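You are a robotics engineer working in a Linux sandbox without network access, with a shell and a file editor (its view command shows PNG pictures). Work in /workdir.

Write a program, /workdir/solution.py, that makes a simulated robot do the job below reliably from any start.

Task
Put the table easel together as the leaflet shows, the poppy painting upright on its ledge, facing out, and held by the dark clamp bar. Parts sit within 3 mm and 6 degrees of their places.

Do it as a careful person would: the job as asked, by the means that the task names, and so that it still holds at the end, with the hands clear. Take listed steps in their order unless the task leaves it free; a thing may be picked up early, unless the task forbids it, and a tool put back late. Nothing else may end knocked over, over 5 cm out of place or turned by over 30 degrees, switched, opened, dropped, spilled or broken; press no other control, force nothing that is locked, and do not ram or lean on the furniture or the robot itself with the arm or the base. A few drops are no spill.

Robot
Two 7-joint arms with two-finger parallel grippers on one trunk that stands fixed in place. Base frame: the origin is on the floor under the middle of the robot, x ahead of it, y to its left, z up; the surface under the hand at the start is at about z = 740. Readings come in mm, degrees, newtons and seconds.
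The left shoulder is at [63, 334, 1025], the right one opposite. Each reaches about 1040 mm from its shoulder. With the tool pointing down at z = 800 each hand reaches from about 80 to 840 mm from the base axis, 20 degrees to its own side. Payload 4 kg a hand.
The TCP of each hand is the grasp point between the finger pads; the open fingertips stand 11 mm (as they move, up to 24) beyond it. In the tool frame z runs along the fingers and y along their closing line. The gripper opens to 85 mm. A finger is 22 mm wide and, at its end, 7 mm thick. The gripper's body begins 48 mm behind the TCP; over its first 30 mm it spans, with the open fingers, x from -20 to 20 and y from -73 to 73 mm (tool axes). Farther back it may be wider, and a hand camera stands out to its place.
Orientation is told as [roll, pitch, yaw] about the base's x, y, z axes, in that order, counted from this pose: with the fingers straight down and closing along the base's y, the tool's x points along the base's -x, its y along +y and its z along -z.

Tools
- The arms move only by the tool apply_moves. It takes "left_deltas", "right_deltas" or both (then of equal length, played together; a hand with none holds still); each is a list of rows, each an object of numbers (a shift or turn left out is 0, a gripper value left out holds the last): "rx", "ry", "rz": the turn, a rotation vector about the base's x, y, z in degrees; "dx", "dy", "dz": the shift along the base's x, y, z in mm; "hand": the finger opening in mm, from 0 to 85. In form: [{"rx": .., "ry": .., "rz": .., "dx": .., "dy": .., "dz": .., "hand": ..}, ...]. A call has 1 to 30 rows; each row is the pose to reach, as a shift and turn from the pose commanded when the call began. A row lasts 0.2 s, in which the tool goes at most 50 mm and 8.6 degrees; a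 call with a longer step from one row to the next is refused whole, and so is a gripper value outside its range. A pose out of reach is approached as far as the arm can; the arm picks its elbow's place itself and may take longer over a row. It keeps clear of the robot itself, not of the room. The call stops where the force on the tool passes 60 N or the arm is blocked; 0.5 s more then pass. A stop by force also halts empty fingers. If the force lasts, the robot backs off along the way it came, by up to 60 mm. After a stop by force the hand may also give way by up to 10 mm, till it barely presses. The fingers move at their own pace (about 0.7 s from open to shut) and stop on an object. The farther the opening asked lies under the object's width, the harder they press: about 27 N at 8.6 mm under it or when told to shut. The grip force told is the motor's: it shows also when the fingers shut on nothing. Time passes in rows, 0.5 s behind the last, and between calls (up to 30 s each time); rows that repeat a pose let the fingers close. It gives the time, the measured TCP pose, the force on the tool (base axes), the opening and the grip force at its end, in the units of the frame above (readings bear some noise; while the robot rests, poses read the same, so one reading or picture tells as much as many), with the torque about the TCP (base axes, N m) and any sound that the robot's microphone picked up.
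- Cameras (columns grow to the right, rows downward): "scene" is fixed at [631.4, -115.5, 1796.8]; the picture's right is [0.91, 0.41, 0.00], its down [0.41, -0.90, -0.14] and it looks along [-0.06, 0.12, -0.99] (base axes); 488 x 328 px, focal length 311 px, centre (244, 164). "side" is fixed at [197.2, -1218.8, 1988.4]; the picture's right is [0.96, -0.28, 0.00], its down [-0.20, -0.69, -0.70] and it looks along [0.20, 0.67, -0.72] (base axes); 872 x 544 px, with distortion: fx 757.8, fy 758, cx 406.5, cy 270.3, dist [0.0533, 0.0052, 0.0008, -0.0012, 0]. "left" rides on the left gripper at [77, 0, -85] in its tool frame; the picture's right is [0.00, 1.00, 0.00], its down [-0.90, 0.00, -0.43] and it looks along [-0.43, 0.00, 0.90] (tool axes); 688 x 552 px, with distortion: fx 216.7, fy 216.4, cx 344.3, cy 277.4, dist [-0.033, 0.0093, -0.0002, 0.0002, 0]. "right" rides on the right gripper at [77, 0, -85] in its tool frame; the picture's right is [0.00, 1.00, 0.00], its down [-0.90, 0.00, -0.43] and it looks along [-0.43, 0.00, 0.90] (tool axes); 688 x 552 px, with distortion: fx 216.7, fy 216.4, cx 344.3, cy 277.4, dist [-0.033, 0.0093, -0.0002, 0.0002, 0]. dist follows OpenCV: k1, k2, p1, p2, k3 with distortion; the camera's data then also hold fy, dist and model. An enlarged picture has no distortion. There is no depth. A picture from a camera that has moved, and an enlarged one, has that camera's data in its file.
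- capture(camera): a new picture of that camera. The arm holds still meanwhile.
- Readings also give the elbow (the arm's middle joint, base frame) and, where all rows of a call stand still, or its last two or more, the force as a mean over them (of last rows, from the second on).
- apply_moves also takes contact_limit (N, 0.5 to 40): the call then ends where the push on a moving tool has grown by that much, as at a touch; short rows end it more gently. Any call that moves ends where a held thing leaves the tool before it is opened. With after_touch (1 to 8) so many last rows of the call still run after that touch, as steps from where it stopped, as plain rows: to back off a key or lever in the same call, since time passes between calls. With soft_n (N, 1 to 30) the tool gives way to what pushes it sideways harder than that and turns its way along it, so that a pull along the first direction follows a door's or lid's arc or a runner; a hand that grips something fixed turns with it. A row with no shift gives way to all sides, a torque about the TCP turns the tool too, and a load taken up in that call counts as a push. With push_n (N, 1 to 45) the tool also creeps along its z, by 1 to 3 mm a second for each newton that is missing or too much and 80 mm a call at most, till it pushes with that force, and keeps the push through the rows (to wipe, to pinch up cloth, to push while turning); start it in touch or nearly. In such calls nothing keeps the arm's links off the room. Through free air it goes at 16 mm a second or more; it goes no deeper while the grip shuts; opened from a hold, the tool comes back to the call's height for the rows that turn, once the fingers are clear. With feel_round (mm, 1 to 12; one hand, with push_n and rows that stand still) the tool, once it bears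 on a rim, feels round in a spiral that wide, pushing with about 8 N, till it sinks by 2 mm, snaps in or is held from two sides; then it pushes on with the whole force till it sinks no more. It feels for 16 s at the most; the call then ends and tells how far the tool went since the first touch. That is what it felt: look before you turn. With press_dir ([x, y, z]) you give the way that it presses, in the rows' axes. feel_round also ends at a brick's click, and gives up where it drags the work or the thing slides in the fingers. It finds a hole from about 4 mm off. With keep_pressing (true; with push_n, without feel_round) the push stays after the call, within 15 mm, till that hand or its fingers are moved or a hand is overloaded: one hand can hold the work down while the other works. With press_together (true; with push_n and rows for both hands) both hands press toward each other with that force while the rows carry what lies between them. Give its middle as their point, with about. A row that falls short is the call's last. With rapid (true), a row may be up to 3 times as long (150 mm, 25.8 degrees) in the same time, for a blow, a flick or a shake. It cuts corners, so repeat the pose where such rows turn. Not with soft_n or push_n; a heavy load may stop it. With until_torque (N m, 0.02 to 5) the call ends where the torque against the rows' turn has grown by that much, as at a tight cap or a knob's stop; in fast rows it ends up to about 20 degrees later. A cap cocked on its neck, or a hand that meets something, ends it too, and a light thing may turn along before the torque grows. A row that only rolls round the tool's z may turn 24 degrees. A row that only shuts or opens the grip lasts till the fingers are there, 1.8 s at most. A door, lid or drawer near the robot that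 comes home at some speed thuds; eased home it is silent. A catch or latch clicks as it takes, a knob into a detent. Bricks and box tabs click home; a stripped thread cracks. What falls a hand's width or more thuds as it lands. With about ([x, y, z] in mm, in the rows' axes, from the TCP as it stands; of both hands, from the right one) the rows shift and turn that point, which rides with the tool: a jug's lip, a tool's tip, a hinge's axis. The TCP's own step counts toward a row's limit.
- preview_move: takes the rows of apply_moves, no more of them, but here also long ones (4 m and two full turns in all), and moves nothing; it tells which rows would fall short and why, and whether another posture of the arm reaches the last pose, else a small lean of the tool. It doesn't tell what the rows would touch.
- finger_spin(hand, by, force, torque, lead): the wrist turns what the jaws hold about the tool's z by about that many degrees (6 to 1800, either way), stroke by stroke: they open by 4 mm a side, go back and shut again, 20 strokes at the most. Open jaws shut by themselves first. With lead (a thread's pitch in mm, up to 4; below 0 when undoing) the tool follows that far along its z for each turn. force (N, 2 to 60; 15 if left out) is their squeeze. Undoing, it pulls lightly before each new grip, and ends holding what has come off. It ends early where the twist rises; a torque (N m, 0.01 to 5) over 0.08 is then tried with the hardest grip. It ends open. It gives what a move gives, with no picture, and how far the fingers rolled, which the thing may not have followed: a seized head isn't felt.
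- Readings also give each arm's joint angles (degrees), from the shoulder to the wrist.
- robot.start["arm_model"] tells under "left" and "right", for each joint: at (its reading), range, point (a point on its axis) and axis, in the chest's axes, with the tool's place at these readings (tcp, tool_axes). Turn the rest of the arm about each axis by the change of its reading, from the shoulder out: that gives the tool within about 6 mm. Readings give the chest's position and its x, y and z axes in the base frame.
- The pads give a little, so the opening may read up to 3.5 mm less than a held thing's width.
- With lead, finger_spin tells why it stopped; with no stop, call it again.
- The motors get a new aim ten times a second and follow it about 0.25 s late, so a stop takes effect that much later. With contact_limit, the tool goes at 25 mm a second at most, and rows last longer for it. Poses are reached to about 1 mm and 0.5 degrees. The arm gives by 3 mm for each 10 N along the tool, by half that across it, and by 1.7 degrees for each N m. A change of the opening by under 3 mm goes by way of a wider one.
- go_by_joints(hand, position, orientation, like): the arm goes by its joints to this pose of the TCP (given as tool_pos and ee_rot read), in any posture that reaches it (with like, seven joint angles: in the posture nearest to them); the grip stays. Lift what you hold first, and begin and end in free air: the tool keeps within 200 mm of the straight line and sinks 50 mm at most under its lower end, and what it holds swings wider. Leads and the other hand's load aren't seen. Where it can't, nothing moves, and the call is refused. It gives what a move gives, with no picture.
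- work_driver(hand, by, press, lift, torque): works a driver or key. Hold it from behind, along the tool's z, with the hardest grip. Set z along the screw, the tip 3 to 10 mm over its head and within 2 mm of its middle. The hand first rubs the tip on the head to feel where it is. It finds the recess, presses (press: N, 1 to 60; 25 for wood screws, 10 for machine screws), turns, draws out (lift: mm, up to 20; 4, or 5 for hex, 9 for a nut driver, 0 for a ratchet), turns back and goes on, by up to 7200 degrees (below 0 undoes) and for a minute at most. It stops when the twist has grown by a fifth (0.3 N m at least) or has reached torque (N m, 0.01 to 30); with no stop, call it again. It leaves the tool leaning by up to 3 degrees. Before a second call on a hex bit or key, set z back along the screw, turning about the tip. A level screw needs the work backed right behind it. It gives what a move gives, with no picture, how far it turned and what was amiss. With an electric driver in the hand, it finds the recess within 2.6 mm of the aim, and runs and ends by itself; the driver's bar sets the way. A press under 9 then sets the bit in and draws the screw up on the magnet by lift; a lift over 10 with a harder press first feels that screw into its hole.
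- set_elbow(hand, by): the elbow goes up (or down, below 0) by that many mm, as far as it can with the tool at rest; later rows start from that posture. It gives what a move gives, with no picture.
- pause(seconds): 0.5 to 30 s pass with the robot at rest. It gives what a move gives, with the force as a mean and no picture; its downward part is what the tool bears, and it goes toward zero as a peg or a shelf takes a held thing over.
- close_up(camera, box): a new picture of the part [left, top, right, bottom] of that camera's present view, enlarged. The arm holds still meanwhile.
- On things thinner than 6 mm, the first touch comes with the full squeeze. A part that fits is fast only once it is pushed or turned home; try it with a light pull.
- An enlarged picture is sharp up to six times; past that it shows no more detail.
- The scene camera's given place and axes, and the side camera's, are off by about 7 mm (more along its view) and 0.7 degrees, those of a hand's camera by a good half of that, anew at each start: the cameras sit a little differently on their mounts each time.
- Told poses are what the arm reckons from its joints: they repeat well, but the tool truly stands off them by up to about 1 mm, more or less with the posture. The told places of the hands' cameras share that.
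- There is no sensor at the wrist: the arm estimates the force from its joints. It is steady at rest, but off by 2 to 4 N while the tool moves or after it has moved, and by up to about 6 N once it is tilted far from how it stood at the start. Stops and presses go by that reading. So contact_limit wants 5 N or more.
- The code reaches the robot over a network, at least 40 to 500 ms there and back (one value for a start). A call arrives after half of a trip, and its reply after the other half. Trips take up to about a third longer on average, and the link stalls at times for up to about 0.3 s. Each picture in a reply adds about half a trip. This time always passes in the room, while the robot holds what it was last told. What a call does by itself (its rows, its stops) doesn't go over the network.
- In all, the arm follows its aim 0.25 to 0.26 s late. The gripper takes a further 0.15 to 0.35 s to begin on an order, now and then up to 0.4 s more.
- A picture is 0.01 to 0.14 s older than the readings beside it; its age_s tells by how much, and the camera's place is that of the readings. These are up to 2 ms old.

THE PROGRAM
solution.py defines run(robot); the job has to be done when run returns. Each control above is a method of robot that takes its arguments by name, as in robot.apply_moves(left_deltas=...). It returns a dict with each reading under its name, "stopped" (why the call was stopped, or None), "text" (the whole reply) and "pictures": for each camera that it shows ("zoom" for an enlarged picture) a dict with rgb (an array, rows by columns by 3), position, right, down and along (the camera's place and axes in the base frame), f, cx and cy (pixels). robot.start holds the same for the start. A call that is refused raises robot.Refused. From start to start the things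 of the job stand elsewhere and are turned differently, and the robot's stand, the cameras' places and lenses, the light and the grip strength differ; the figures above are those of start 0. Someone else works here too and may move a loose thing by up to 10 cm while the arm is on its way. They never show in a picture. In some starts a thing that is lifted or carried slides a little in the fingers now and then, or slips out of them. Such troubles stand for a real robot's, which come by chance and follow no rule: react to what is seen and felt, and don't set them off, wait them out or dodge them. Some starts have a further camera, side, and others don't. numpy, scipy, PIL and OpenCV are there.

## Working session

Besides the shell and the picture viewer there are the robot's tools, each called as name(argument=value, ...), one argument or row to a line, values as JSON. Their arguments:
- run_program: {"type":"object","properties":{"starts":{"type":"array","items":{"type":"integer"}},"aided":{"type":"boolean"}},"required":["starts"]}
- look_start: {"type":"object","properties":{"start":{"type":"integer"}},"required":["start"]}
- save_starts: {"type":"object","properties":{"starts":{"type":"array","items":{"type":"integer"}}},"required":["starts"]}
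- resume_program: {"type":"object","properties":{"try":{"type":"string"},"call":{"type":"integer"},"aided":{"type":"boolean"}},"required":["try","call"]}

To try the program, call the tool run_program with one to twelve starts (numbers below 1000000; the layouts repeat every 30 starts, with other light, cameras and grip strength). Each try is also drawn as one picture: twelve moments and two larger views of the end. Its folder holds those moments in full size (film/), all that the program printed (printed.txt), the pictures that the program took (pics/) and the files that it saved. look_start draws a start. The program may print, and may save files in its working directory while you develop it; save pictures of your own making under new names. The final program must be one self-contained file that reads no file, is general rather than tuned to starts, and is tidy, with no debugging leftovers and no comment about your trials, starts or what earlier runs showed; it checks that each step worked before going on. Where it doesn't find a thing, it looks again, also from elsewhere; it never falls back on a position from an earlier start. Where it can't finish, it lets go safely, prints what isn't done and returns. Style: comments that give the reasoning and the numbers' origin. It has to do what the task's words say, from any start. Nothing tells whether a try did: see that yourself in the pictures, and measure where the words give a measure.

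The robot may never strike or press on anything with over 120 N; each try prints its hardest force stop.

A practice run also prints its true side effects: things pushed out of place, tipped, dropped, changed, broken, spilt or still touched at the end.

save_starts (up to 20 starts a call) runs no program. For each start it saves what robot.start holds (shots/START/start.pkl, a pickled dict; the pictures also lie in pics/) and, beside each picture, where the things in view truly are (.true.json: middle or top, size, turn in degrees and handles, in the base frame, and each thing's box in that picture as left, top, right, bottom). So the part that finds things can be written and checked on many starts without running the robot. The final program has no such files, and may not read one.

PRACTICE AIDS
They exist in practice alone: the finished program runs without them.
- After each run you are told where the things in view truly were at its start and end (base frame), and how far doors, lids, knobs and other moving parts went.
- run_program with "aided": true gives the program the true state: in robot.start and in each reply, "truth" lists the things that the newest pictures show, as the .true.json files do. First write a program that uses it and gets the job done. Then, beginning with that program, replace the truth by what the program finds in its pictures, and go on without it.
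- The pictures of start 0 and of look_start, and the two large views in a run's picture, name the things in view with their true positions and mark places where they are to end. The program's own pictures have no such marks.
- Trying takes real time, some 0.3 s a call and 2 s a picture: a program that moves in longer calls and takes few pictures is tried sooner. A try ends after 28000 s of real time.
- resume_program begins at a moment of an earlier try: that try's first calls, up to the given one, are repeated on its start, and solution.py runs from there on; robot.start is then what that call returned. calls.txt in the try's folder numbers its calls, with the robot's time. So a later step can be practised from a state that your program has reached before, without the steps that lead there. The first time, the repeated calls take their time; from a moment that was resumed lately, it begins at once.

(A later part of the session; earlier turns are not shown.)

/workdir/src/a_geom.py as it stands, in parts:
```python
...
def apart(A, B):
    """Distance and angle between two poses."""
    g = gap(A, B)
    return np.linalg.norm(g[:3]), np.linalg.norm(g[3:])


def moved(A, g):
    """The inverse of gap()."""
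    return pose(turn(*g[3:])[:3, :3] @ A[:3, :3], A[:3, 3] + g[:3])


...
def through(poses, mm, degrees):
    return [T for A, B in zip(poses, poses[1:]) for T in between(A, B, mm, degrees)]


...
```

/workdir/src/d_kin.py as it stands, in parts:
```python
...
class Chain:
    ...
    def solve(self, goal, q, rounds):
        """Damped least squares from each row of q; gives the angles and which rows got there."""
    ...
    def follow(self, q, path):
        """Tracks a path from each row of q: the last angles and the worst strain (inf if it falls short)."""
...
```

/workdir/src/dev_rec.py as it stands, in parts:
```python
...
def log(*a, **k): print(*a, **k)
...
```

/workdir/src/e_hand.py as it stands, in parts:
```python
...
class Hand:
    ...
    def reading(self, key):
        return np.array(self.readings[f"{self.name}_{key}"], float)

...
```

```bash
cd /workdir && sed -n '/CHECKPOINT 77/,/Traceback/p' runs/023*/dev.txt | grep '^   #\|peck\|CHECK' | cut -c1-330
```

```text
CHECKPOINT 77 cpu 3
   #78 t=200.2 r apply [440.3, -405.3, 1088.4] [-0.2, -0.2, 135.0] F [2.8, -2.5, -0.1] o 30.0 0.0 J [-23, 11, -14, 86, 2, 82, -36] 
   #79 t=202.2 r apply [440.2, -405.0, 1088.1] [0.0, 0.2, 135.0] F [1.0, -2.4, 1.1] o 85.0 0.0 J [-23, 11, -14, 86, 2, 82, -36] 
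   #80 t=205.0 l apply [465.0, 47.2, 835.9] [-0.2, -12.8, -90.8] F [0.1, -1.3, 0.7] o 27.7 0.0 J [24, 35, -4, 101, -14, 38, -106] 
   #82 t=207.0 l apply [465.2, 43.2, 821.2] [-0.2, -12.8, -89.8] F [-0.1, -1.5, 0.8] o 27.7 0.0 J [25, 37, -4, 101, -14, 35, -107] 
   #83 t=209.8 l apply [465.0, 33.1, 777.6] [-0.2, -12.8, -89.8] F [0.4, -0.7, 1.1] o 27.7 0.0 J [25, 42, -6, 102, -13, 29, -107] {'contact_limit': 10}
   #84 t=211.5 l apply [465.2, 33.1, 777.8] [-0.2, -12.8, -89.8] F [0.8, -0.8, 1.0] o 14.0 26.9 J [25, 42, -6, 102, -13, 29, -107] 
   #85 t=213.9 l apply [466.1, 33.1, 822.9] [-0.2, -12.8, -89.8] F [-0.7, -0.4, 1.4] o 14.0 26.5 J [25, 37, -5, 100, -13, 36, -109] 
   #86 t=217.3 l apply [565.8, 97.7, 834.8] [25.3, -11.7, -95.4] F [-1.1, 0.2, 1.4] o 14.0 26.6 J [21, 34, -2, 111, -10, 6, -100] 
   #87 t=223.8 r apply [439.3, -84.8, 837.9] [32.0, 0.0, -75.2] F [4.7, -3.9, 0.5] o 85.0 0.0 J [80, 36, 53, 134, 59, -17, 1] 
   #91 t=227.6 l apply [566.5, 73.5, 835.1] [25.7, -11.5, -95.5] F [0.3, -0.2, 0.9] o 14.0 26.9 J [26, 35, 0, 110, -11, 6, -102] 
   #95 t=233.5 r apply [498.0, -136.9, 831.4] [0.2, -15.1, 0.0] F [1.1, -1.0, 1.2] o 45.2 0.1 J [60, 38, 48, 113, 134, -31, 14] 
   #96 t=236.0 r apply [510.8, -136.1, 782.7] [0.1, -15.0, 0.0] F [0.9, -2.9, 0.4] o 45.2 0.1 J [54, 43, 40, 112, 127, -25, 20] 
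   #97 t=237.8 r apply [511.0, -136.0, 782.8] [0.1, -15.1, 0.0] F [2.0, -2.5, 2.4] o 21.8 27.4 J [54, 43, 40, 112, 127, -25, 20] 
   #98 t=239.2 l apply [566.0, 66.6, 834.4] [25.9, -11.9, -95.5] F [-0.4, 1.4, 0.7] o 14.0 26.8 J [27, 35, 0, 109, -11, 6, -103] {'contact_limit': 10}
   #99 t=241.3 l apply [567.7, 62.9, 835.0] [26.6, -11.4, -95.1] F [1.2, 7.0, 1.9] o 14.0 26.5 J [30, 35, 3, 109, -12, 5, -103] 
  peck 0 [0. 0. 0.] [ 1.71  0.75  0.12  0.4  -0.24  0.55]
   #100 t=243.9 l apply [566.4, 63.0, 834.8] [26.5, -11.4, -95.2] F [0.2, 8.0, 1.4] o 14.0 26.2 J [30, 35, 3, 109, -12, 5, -103] 
  peck 1 [0. 0. 0.] [ 0.34  0.83 -0.09  0.4  -0.14  0.43]
   #101 t=246.4 l apply [566.4, 58.1, 836.2] [26.5, -12.4, -96.0] F [0.7, 0.9, 2.4] o 14.0 26.8 J [28, 35, 0, 109, -12, 5, -102] 
  peck 2 [-0.   -0.    1.12] [ 0.06 -4.54  1.6  -0.59 -0.04 -0.36]
   #102 t=247.8 l apply [565.9, 48.8, 836.0] [26.4, -12.3, -96.0] F [1.3, 0.5, 0.9] o 14.0 26.3 J [30, 36, 2, 108, -12, 6, -103] {'contact_limit': 10}
   #103 t=249.1 l apply [565.8, 47.4, 836.0] [26.4, -12.3, -95.9] F [0.6, 3.1, 1.2] o 14.0 27.0 J [30, 36, 2, 108, -13, 6, -103] {'contact_limit': 5}
   #104 t=250.1 l apply [565.7, 47.6, 835.9] [26.4, -12.4, -96.0] F [0.4, 1.4, 0.6] o 14.0 27.3 J [30, 36, 2, 108, -13, 6, -103] 
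   #105 t=251.8 r apply [511.2, -136.5, 782.9] [0.0, -15.0, -0.2] F [3.4, -2.3, -1.5] o 31.6 0.0 J [54, 43, 40, 112, 127, -25, 20] 
   #106 t=254.2 r apply [495.9, -135.8, 840.7] [0.0, -15.0, -0.2] F [2.5, -1.1, -1.4] o 31.6 0.2 J [62, 37, 49, 113, 136, -33, 13] 
   #107 t=258.2 r apply [439.4, -84.3, 837.7] [31.9, -0.2, -74.9] F [4.2, -3.7, -1.6] o 31.6 0.0 J [80, 36, 52, 134, 58, -17, 2] 
   #111 t=261.5 l apply [565.8, 47.6, 835.9] [26.4, -12.3, -96.0] F [0.0, 0.0, -0.1] o 24.2 0.0 J [30, 36, 2, 108, -13, 6, -103] 
   #112 t=263.9 l apply [540.5, 61.5, 888.3] [26.4, -12.4, -96.0] F [-1.4, 0.1, 1.7] o 24.2 0.1 J [32, 27, 5, 111, -12, 12, -103] 
CHECKPOINT 114 cpu 6
   #115 t=268.4 l apply [443.6, 404.3, 1088.3] [-0.2, 0.2, -134.9] F [-0.4, -1.4, 0.5] o 24.2 0.2 J [-7, 10, 3, 86, 0, 82, -33] 
   #116 t=270.6 l apply [443.6, 404.4, 1088.3] [-0.2, 0.2, -134.9] F [-0.6, -1.4, 0.6] o 84.6 0.0 J [-7, 10, 3, 86, 0, 82, -33] 
   #117 t=276.7 r apply [465.6, -116.9, 836.0] [-0.1, -12.9, 91.2] F [1.1, -2.5, -1.2] o 27.7 0.0 J [38, 34, 28, 107, 138, -45, 106] 
   #119 t=278.8 r apply [465.6, -112.7, 821.7] [-0.2, -12.9, 90.0] F [1.6, -1.5, 1.3] o 27.7 0.0 J [38, 36, 27, 108, 136, -43, 107] 
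   #120 t=281.5 r apply [465.7, -103.1, 777.4] [-0.2, -12.9, 90.0] F [2.1, -2.7, -0.4] o 27.7 0.0 J [36, 41, 23, 109, 131, -37, 110] {'contact_limit': 10}
   #121 t=283.3 r apply [465.2, -103.0, 777.7] [-0.2, -12.9, 90.0] F [1.6, -1.1, -1.7] o 14.0 26.5 J [37, 41, 23, 109, 131, -37, 110] 
   #122 t=285.6 r apply [465.6, -103.1, 822.9] [-0.2, -12.9, 90.0] F [-0.7, -3.7, -2.4] o 14.0 26.7 J [39, 36, 26, 107, 137, -43, 105] 
   #123 t=288.8 r apply [584.4, -167.7, 835.5] [25.3, -11.6, 84.2] F [-1.3, 1.9, 1.6] o 14.0 26.3 J [18, 62, 27, 52, 143, -95, 93] 
   #124 t=295.9 l apply [479.7, -32.2, 949.6] [-29.4, -47.4, 22.1] F [-1.9, 0.3, 2.0] o 84.6 0.0 J [47, 27, -15, 122, 109, 42, 15] 
   #125 t=298.1 l apply [484.2, -79.1, 933.8] [-0.6, -59.7, -14.6] F [-2.4, 1.7, 1.3] o 84.6 0.0 J [54, 35, -12, 118, 113, 51, 31] 
   #129 t=302.1 r apply [584.5, -144.6, 834.3] [25.5, -12.0, 84.6] F [1.1, -2.3, -0.4] o 14.0 26.6 J [19, 62, 27, 51, 142, -96, 91] 
   #133 t=307.2 l apply [500.4, 64.9, 831.6] [-0.5, -15.0, -0.2] F [-1.6, -0.7, -0.2] o 44.9 0.0 J [12, 40, -35, 103, 52, 40, 101] 
   #134 t=309.8 l apply [513.2, 64.7, 782.9] [-0.4, -14.8, -0.2] F [-0.3, 0.8, 0.2] o 44.9 0.0 J [15, 46, -30, 103, 57, 36, 96] 
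   #135 t=311.6 l apply [513.3, 65.0, 783.1] [-0.4, -14.9, -0.2] F [0.1, 0.7, -0.7] o 21.8 26.5 J [15, 46, -30, 103, 57, 36, 96] 
   #136 t=312.9 r apply [585.1, -137.4, 834.0] [25.5, -12.0, 84.2] F [-0.8, -1.6, 1.8] o 14.0 26.4 J [20, 63, 27, 50, 141, -96, 90] {'contact_limit': 10}
   #137 t=315.1 r apply [584.9, -128.7, 834.0] [25.5, -12.0, 84.1] F [0.5, -2.0, 0.5] o 14.0 26.7 J [20, 63, 27, 50, 141, -96, 89] 
  peck 0 [0. 0. 0.] [ 0.16  4.78 -0.17 -0.07 -0.12 -0.22]
   #138 t=316.4 r apply [585.1, -120.2, 834.4] [25.4, -11.8, 84.1] F [0.8, -5.7, -1.3] o 14.0 26.9 J [21, 63, 27, 49, 141, -96, 88] {'contact_limit': 10}
   #139 t=317.8 r apply [585.7, -118.9, 834.5] [25.6, -11.7, 84.4] F [0.8, -6.0, 1.4] o 14.0 27.1 J [21, 63, 26, 48, 141, -96, 87] {'contact_limit': 5}
   #140 t=318.8 r apply [585.4, -119.0, 834.4] [25.7, -11.9, 84.3] F [0.4, -4.9, 0.9] o 14.0 26.6 J [21, 63, 26, 48, 141, -96, 87] 
   #141 t=320.3 l apply [513.5, 64.7, 783.1] [-0.2, -14.8, -0.1] F [0.5, -0.4, 0.0] o 31.6 0.0 J [15, 46, -30, 102, 57, 36, 96] 
   #142 t=322.7 l apply [497.9, 64.1, 841.2] [-0.2, -14.8, -0.1] F [-0.5, 0.6, -0.6] o 31.6 0.1 J [12, 39, -36, 103, 50, 42, 101] 
   #143 t=327.4 l apply [399.4, -136.7, 837.9] [31.7, -0.3, -104.8] F [-0.9, 0.2, -0.4] o 31.6 0.0 J [41, 47, -40, 101, 81, 52, 155] 
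   #147 t=330.6 r apply [585.1, -118.0, 834.3] [25.7, -12.1, 84.4] F [-1.6, -0.3, -0.2] o 24.2 0.0 J [21, 63, 26, 48, 141, -96, 88] 
   #148 t=333.0 r apply [609.7, -132.3, 886.5] [25.8, -12.1, 84.3] F [-0.2, -1.5, -0.1] o 24.2 0.0 J [17, 64, 26, 35, 140, -107, 83] 
CHECKPOINT 150 cpu 9
   #151 t=337.6 r apply [440.4, -404.8, 1088.4] [-0.2, 0.0, 90.0] F [4.0, -3.2, -1.8] o 24.2 0.0 J [21, 11, 41, 88, 172, -83, 109] 
   #152 t=339.8 r apply [440.4, -404.8, 1088.3] [-0.1, 0.0, 90.0] F [3.1, -2.4, -2.0] o 84.6 0.1 J [21, 11, 41, 88, 172, -83, 109] 
   #153 t=342.7 l apply [400.3, -135.8, 1048.8] [31.3, -0.2, -104.7] F [-1.1, -0.5, 0.8] o 77.6 0.1 J [26, 57, -97, 83, 89, 103, 175]  left hand out of reach, approached as far as the arm can: row 6 (row 6: joint 7 at its end (1 is at the shoulder); short by 12.0 mm and 0.0 degrees)
   #154 t=343.8 l apply [400.3, -134.6, 1050.7] [31.7, -0.6, -104.2] F [-0.9, -0.7, 1.4] o 77.6 0.1 J [26, 57, -98, 84, 90, 104, 175]  left hand out of reach, approached as far as the arm can: row 1 (row 1: joint 7 at its end (1 is at the shoulder); short by 11.0 mm and 0.0 degrees)
```

```bash
cd /workdir && cat > /tmp/pred.py <<'E'
exec(open('/workdir/tools/dev.py').read())
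L=pickle.load(open(glob.glob('/workdir/runs/021*')[0]+'/log.pkl','rb'))['calls'][:50]+pickle.load(open(glob.glob('/workdir/runs/023*')[0]+'/log.pkl','rb'))['calls'][1:]
rd=dict(L[0][2]); H={n:Hand(None,rd,n) for n in('left','right')}
data=[]
for name,kw,r in L[1:]:
    if isinstance(r,str) or 'clock' not in r: continue
    if name=='apply_moves':
        n='left' if 'left_deltas' in kw else 'right'; h=H[n]
        path=[h.at]+[moved(h.at,np.array([row[k] for k in('dx','dy','dz','rx','ry','rz')])) for row in kw[n+'_deltas']]
        q0=h.reading('joint angles')
        q,_=h.chain.follow(q0[None],path)
        rd.update(r)
        q1=h.reading('joint angles')
        data.append((n,q0,path,q1))
        if apart(path[0],path[-1])[0]>80 or abs(q[0]-q1).max()>4: print(n[0],len(path),q0.round(),q1.round(),(q[0]-q1).round(),h.reading('elbow').round())
    rd.update(r)
pickle.dump((data,L[0][2]),open('/tmp/pred.pkl','wb'))
E
python3 /tmp/pred.py; grep -h -i -A3 'preview' runs/00*/printed.txt | head -30; grep -n preview src/probe_lib.py
```

```text
l 18 [  36.   29.   68.   76.  -26.   92. -152.] [ 26.  13.  48.  88. -10.  84. -68.] [ 1.  0.  1.  0. -0.  0.  0.] [ 151.  293. 1434.]
r 31 [ -0.  33. -40.  75.  21.  79. 141.] [  2.  36.  -1.  85. -38.  62. -29.] [ 1. -0.  1.  0. -0.  0.  0.] [ 309. -325. 1364.]
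r 21 [  3.  40.   5.  86. -49.  65. -63.] [ 96.  32.  50. 126.  -1.  14. -53.] [-0. -0. -0.  0. -0. -0.  1.] [  45. -100. 1377.]
r 10 [ 96.  32.  50. 126.  -1.  14. -53.] [ 42.  38.  19.  71. -12.  73. -23.] [ 3.  0.  5.  0. -3.  0.  2.] [ 258. -162. 1356.]
r 18 [ 42.  38.  19.  71. -12.  73. -23.] [ 0. 20.  2. 85. -1. 75. 91.] [ 1.  0.  2. -0. -1.  0.  1.] [ 206. -334. 1420.]
r 10 [ 0. 20.  2. 85. -1. 75. 91.] [ 1. 43.  4. 46. -2. 91. 92.] [-0. -0. -1.  0.  1. -0. -0.] [ 349. -332. 1331.]
r 18 [ 1. 43.  4. 46. -2. 91. 92.] [ 6. 10. 21. 87. -4. 83. 16.] [ 1. -0.  2.  0. -0. -0.  0.] [ 138. -328. 1438.]
l 15 [ 26.  13.  48.  88. -10.  84. -68.] [ 24.  41.  27.  88. -63.  70. -61.] [-0. -0. -1.  0. -0. -0.  0.] [ 317.  222. 1340.]
l 21 [ 24.  41.  27.  88. -63.  70. -61.] [ 99.  38.  49. 114.  -4.  22. -57.] [  4.   3.   7.   0. -14.   1.  13.] [  26.   68. 1353.]
l 10 [ 99.  38.  49. 114.  -4.  22. -57.] [ 48.  43.  21.  62. -14.  77. -29.] [ 3.  1.  6. -0. -4.  1.  2.] [ 256.  121. 1333.]
l 18 [ 48.  43.  21.  62. -14.  77. -29.] [ 52.  31.  45.  75. -22.  82. -99.] [ 0. -0. -0.  0.  0. -0. -0.] [ 201.  158. 1382.]
l 30 [ 52.  31.  45.  75. -22.  82. -99.] [ 8. 44.  4. 44. -2. 92. 84.] [ 0. -0.  1.  0. -1. -0.  1.] [ 351.  295. 1327.]
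l 13 [ 8. 44.  4. 44. -2. 92. 84.] [-16.  38. -16. 110. -31.  41. 118.] [-0.  0. -0. -0.  0.  0. -0.] [ 308.  407. 1356.]
l 31 [-13.  40. -16. 111. -33.  37. 117.] [  0.  41.  -1.  98. -60.  61.  12.] [ 1. -0.  1. -0. -0.  0.  0.] [ 336.  335. 1343.]
r 18 [ 6. 10. 21. 87. -4. 83. 16.] [ 82.  36.  39. 114. -31.  20. -95.] [-11.  -3. -17.  -0.  31.  -3. -29.] [ 103.  -81. 1362.]
l 16 [ -1.  51.   3.  93. -71.  69. -39.] [  4.  11.  19.  87.  -4.  83. -30.] [ 1. -0.  1.  0. -0. -0.  0.] [ 141.  330. 1438.]
r 28 [ 82.  36.  39. 114. -31.  20. -95.] [-61.  71. -66. 102.  22.  50.  86.] [-0. -0.  0.  0. -0. -0.  0.] [ 243. -681. 1169.]
r 31 [-57.  69. -66. 106.  22.  44.  82.] [-29.  46. -39.  94. -24.  50. -18.] [-0. -0.  0.  0. -0. -0.  0.] [ 318. -480. 1321.]
l 19 [  4.  11.  19.  87.  -4.  83. -30.] [  71.   38.   17.  101.    7.   25. -134.] [-1. -0. -2.  0.  4. -0. -4.] [ 149.   85. 1355.]
r 15 [-18.  45. -23.  92. -38.  52. -64.] [-23.  11. -15.  86.   3.  83. -36.] [-2.  0. -2.  0.  1. -0. -1.] [ 131. -367. 1438.]
l 10 [  72.   38.   18.  101.    6.   25. -135.] [  24.   36.   -5.  101.  -14.   38. -106.] [-1.  0. -2. -0.  1.  0. -1.] [ 286.  233. 1366.]
l 14 [  26.   38.   -5.  100.  -14.   36. -109.] [  21.   35.   -3.  112.  -10.    6. -100.] [ 0.  0.  0. -0.  2. -0. -2.] [ 286.  248. 1370.]
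r 26 [-23.  11. -15.  87.   3.  82. -37.] [ 81.  37.  54. 134.  59. -18.   2.] [-42.  -9. -58.  -1.  62.  37. -57.] [ 108.  -79. 1359.]
l 15 [  33.   28.    5.  112.  -13.   12. -104.] [ -8.  11.   4.  87.  -0.  83. -33.] [ 0.  0.  0. -0. -0.  1.  0.] [ 137.  346. 1438.]
r 12 [ 40.  36.  27. 108. 137. -43. 105.] [ 18.  62.  28.  53. 143. -96.  93.] [-0.  0. -1. -0.  1.  0.  0.] [ 416. -218. 1219.]
l 31 [ -8.  11.   4.  87.  -0.  83. -33.] [ 47.  27. -15. 123. 109.  43.  16.] [ 0. -0.  0.  0.  0. -0. -0.] [ 194.  193. 1399.]
l 12 [ 55.  35. -12. 119. 114.  51.  31.] [ 13.  41. -36. 104.  52.  41. 101.] [ 5. -2.  9. -0. -8. -4.  7.] [ 326.  277. 1346.]
l 20 [ 12.  40. -36. 103.  51.  42. 102.] [ 41.  47. -40. 101.  82.  53. 156.] [ 0.  0. -0. -0.  0.  1. -0.] [ 294.  133. 1313.]
r 15 [  18.   65.   27.   36.  141. -107.   84.] [ 21.  12.  41.  88. 172. -83. 110.] [ 1.  0.  2. -0. -1. -0.  1.] [ 144. -304. 1436.]
l 12 [ 41.  47. -40. 101.  82.  53. 156.] [ 26.  58. -97.  84.  90. 103. 176.] [  1. -12.   8. -11. -11.  -4.  -1.] [ 380.  184. 1256.]
l 8 [ 26.  58. -97.  84.  90. 103. 176.] [ 26.  58. -98.  84.  90. 104. 175.] [  3.  -4.  -4. -12.  -0.   7.  -0.] [ 381.  184. 1254.]
```

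```bash
cd /workdir && cat > solution.py <<'E'
import time
def run(robot):
    for rows in ([{'dz': 30}], [{'dz': 50}, {'dz': 900}], [{'dy': -200}, {'dy': -400, 'dz': -70}, {'dy': -480, 'dz': -70}], [{'rz': 90}, {'rz': 170}], [{'dy': -20 * i, 'dz': -70} for i in range(1, 26)]):
        t = time.time()
        r = robot.preview_move(left_deltas=rows)
        print(round(time.time() - t, 2), {k: v for k, v in r.items() if k != 'pictures'})
E
cat > /tmp/pred2.py <<'E'
exec(open('/workdir/tools/dev.py').read())
data,st=pickle.load(open('/tmp/pred.pkl','rb'))
H={n:Hand(None,dict(st),n) for n in('left','right')}
for mm,deg,rounds in ((60,15,4),(30,6,2),(15,3,1),(8,1.5,1)):
    errs=[];t=time.time()
    for n,q0,path,q1 in data[:-2]:
        if apart(path[0],path[-1])[0]<80: continue
        q=q0[None]
        for T in through(path,mm,deg): q,ok=H[n].chain.solve(T,q,rounds)
        errs.append(abs(q[0]-q1).max())
    print(mm,deg,rounds,np.sort(errs)[::-1][:10].round(),time.time()-t)
E
python3 /tmp/pred2.py
```

```text
60 15 4 [62. 31. 14.  9.  6.  5.  4.  2.  2.  2.] 0.779646635055542
30 6 2 [62. 30. 14.  7.  7.  6.  3.  2.  2.  2.] 0.6264560222625732
15 3 1 [62. 29. 14.  7.  7.  6.  2.  2.  2.  2.] 0.5381608009338379
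8 1.5 1 [61. 29. 14.  8.  7.  6.  2.  2.  2.  2.] 0.8792192935943604
```

run_program(
  starts=[0],
  aided=true,
)

```text
start 0: the program ran to its end; ended at 1 s after 5 calls; force stops 0; side effects: none; picture: runs/024_start0/film.png
truly, at the start (base frame, mm): easel post middle [470.0, 219.0, 763.0], turned 89.0 degrees; easel peg middle [465.0, 16.0, 755.0], turned -164.0 degrees; easel post middle [470.0, -289.0, 763.0], turned 91.0 degrees; easel peg middle [465.0, -86.0, 755.0], turned -164.0 degrees; easel ledge middle [542.0, 220.0, 770.0], turned -90.0 degrees; poppy painting middle [615.0, -275.0, 808.0], turned -90.0 degrees; dark clamp bar middle [674.0, 299.0, 762.0], turned 18.0 degrees; easel top rail middle [530.0, -285.0, 763.0], turned -90.0 degrees; easel base middle [575.0, -35.0, 767.0], turned -90.0 degrees; table easel drawing board middle [570.0, -35.0, 751.0], turned -90.0 degrees; table easel leaflet middle [890.0, -113.0, 873.0], turned -78.0 degrees
truly, at the end (base frame, mm): easel post middle [470.0, 219.0, 763.0], turned 89.0 degrees; easel peg middle [465.0, 16.0, 755.0], turned -164.0 degrees; easel post middle [470.0, -289.0, 763.0], turned 91.0 degrees; easel peg middle [465.0, -86.0, 755.0], turned -164.0 degrees; easel ledge middle [542.0, 220.0, 770.0], turned -90.0 degrees; poppy painting middle [615.0, -275.0, 808.0], turned -90.0 degrees; dark clamp bar middle [674.0, 299.0, 762.0], turned 18.0 degrees; easel top rail middle [530.0, -285.0, 763.0], turned -90.0 degrees; easel base middle [575.0, -35.0, 767.0], turned -90.0 degrees; table easel drawing board middle [570.0, -35.0, 751.0], turned -90.0 degrees; table easel leaflet middle [890.0, -113.0, 873.0], turned -78.0 degrees
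le easel drawing board', 'centre': [570.0, -35.0, 751.0], 'size': [800.0, 300.0, 22.0], 'yaw': -90.0, 'tilt': 0, 'foot_top_z': [740.0, 762.0]}, {'name': 'table easel leaflet', 'centre': [890.0, -113.0, 873.0], 'size': [420.0, 193.0, 265.0], 'yaw': -78.0, 'tilt': 0, 'foot_top_z': [740.0, 1005.0]}]}
0.81 {'stopped': None, 'text': 'left hand would fall short: row 19, 20, 21, 22, 23, 24, 25 (row 19: joint 6, 7 at its end (1 is at the shoulder); short by 20.0 mm and 0.0 degrees; no clear posture reaches the last pose from here; it does with the tool turned by [-30.0, 0.0, 0.0] degrees about the base axes)', 'left hand would fall short': 'row 19, 20, 21, 22, 23, 24, 25 (row 19: joint 6, 7 at its end (1 is at the shoulder); short by 20.0 mm and 0.0 degrees; no clear posture reaches the last pose from here; it does with the tool turned by [-30.0, 0.0, 0.0] degrees about the base axes)', 'truth': [{'name': 'easel post', 'centre': [470.0, 219.0, 763.0], 'size': [14.0, 20.0, 258.0], 'yaw': 89.0, 'tilt': 90, 'foot_top_z': [756.0, 770.0]}, {'name': 'easel peg', 'centre': [465.0, 16.0, 755.0], 'size': [14.0, 14.0, 36.0], 'yaw': -164.0, 'tilt': 90, 'foot_top_z': [748.0, 762.0]}, {'name': 'easel post', 'centre': [470.0, -289.0, 763.0], 'size': [14.0, 20.0, 258.0], 'yaw': 91.0, 'tilt': 90, 'foot_top_z': [756.0, 770.0]}, {'name': 'easel peg', 'centre': [465.0, -86.0, 755.0], 'size': [14.0, 14.0, 36.0], 'yaw': -164.0, 'tilt': 90, 'foot_top_z': [748.0, 762.0]}, {'name': 'easel ledge', 'centre': [542.0, 220.0, 770.0], 'size': [210.0, 63.0, 28.0], 'yaw': -90.0, 'tilt': 0, 'foot_top_z': [756.0, 784.0]}, {'name': 'poppy painting', 'centre': [615.0, -275.0, 808.0], 'size': [180.0, 10.0, 120.0], 'yaw': -90.0, 'tilt': 0, 'foot_top_z': [748.0, 868.0]}, {'name': 'dark clamp bar', 'centre': [674.0, 299.0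, 762.0], 'size': [170.0, 44.0, 29.0], 'yaw': 18.0, 'tilt': 10, 'foot_top_z': [740.0, 785.0]}, {'name': 'easel top rail', 'centre': [530.0, -285.0, 763.0], 'size': [160.0, 24.0, 14.0], 'yaw': -90.0, 'tilt': 0, 'foot_top_z': [756.0, 770.0]}, {'name': 'easel base', 'centre': [575.0, -35.0, 767.0], 'size': [224.0, 150.0, 38.0], 'yaw': -90.0, 'tilt': 0, 'foot_top_z': [748.0, 786.0]}, {'name': 'table easel drawing board', 'centre': [570.0, -35.0, 751.0], 'size': [800.0, 300.0, 22.0], 'yaw': -90.0, 'tilt': 0, 'foot_top_z': [740.0, 762.0]}, {'name': 'table easel leaflet', 'centre': [890.0, -113.0, 873.0], 'size': [420.0, 193.0, 265.0], 'yaw': -78.0, 'tilt': 0, 'foot_top_z': [740.0, 1005.0]}]}
```

```bash
cd /workdir && sed "s/'truth.*//" runs/024*/printed.txt | cut -c1-420; cat > /tmp/pred3.py <<'E'
exec(open('/workdir/tools/dev.py').read())
data,st=pickle.load(open('/tmp/pred.pkl','rb'))
H={n:Hand(None,dict(st),n) for n in('left','right')}
for n,q0,path,q1 in data[:-2]:
    q=q0[None]; tr=[]
    for T in through(path,15,3): q,ok=H[n].chain.solve(T,q,1); tr.append(q[0])
    if abs(q[0]-q1).max()>10:
        print(n,q0,q1); print(np.array(tr)[-1:-40:-5][::-1].round())
E
python3 /tmp/pred3.py
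```

```text
0.31 {'stopped': None, 'text': 'every row is in reach', 'every row is in reach': '', 
0.79 {'stopped': None, 'text': 'left hand would fall short: row 2 (row 2: joint 6 at its end (1 is at the shoulder); short by 746.0 mm and 0.0 degrees; no clear posture reaches the last pose from here)', 'left hand would fall short': 'row 2 (row 2: joint 6 at its end (1 is at the shoulder); short by 746.0 mm and 0.0 degrees; no clear posture reaches the last pose from here)', 
0.74 {'stopped': None, 'text': 'left hand would fall short: row 2, 3 (row 2: joint 6, 7 at its end (1 is at the shoulder); short by 50.0 mm and 0.0 degrees; no clear posture reaches the last pose from here; it does with the tool turned by [-30.0, 0.0, 0.0] degrees about the base axes)', 'left hand would fall short': 'row 2, 3 (row 2: joint 6, 7 at its end (1 is at the shoulder); short by 50.0 mm and 0.0 degrees; no c
0.72 {'stopped': None, 'text': 'left hand would fall short: row 1, 2 (row 1: joint 6, 7 at its end (1 is at the shoulder); short by 1.0 mm and 39.0 degrees; another posture of the arm reaches the last pose)', 'left hand would fall short': 'row 1, 2 (row 1: joint 6, 7 at its end (1 is at the shoulder); short by 1.0 mm and 39.0 degrees; another posture of the arm reaches the last pose)', 
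0.81 {'stopped': None, 'text': 'left hand would fall short: row 19, 20, 21, 22, 23, 24, 25 (row 19: joint 6, 7 at its end (1 is at the shoulder); short by 20.0 mm and 0.0 degrees; no clear posture reaches the last pose from here; it does with the tool turned by [-30.0, 0.0, 0.0] degrees about the base axes)', 'left hand would fall short': 'row 19, 20, 21, 22, 23, 24, 25 (row 19: joint 6, 7 at its end (1 is at the sho
left [ 24.1  41.1  27.   87.7 -63.4  70.  -60.8] [ 99.1  38.2  48.7 114.5  -4.5  22.5 -57.3]
[[ 38.  31.  26. 105. -60.  45. -37.]
 [ 45.  28.  26. 110. -57.  34. -32.]
 [ 53.  27.  27. 114. -51.  25. -31.]
 [ 65.  27.  32. 116. -42.  19. -34.]
 [ 79.  30.  41. 117. -33.  17. -39.]
 [ 92.  34.  50. 117. -25.  19. -42.]
 [101.  39.  55. 115. -20.  22. -44.]
 [103.  41.  56. 115. -19.  23. -44.]]
right [ 5.7 10.3 21.1 87.3 -3.7 83.  15.7] [ 81.8  36.3  38.6 113.5 -30.8  20.  -94.9]
[[  20.    6.   15.  106.   -4.   62.  -24.]
 [  26.    7.   12.  111.   -3.   54.  -40.]
 [  33.    9.   11.  114.   -2.   45.  -56.]
 [  40.   13.   10.  117.    0.   37.  -73.]
 [  49.   18.   12.  118.    2.   30.  -90.]
 [  59.   23.   16.  117.    2.   24. -105.]
 [  68.   30.   21.  115.    0.   19. -118.]
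 [  71.   33.   23.  113.   -2.   17. -122.]]
right [-23.1  11.  -14.7  86.8   2.9  82.4 -36.7] [ 80.9  36.7  53.8 134.2  59.2 -17.8   1.5]
[[-17.   8. -30. 117.   5.  41.  10.]
 [-13.   9. -32. 121.  11.  33.  13.]
 [ -7.  12. -32. 125.  21.  26.  11.]
 [  3.  15. -26. 128.  36.  19.   4.]
 [ 20.  17. -14. 130.  56.  13.  -8.]
 [ 41.  21.   6. 132.  89.   7. -34.]
 [ 38.  26.  -3. 133. 117.  16. -55.]
 [ 39.  28.  -5. 133. 121.  19. -56.]]
```

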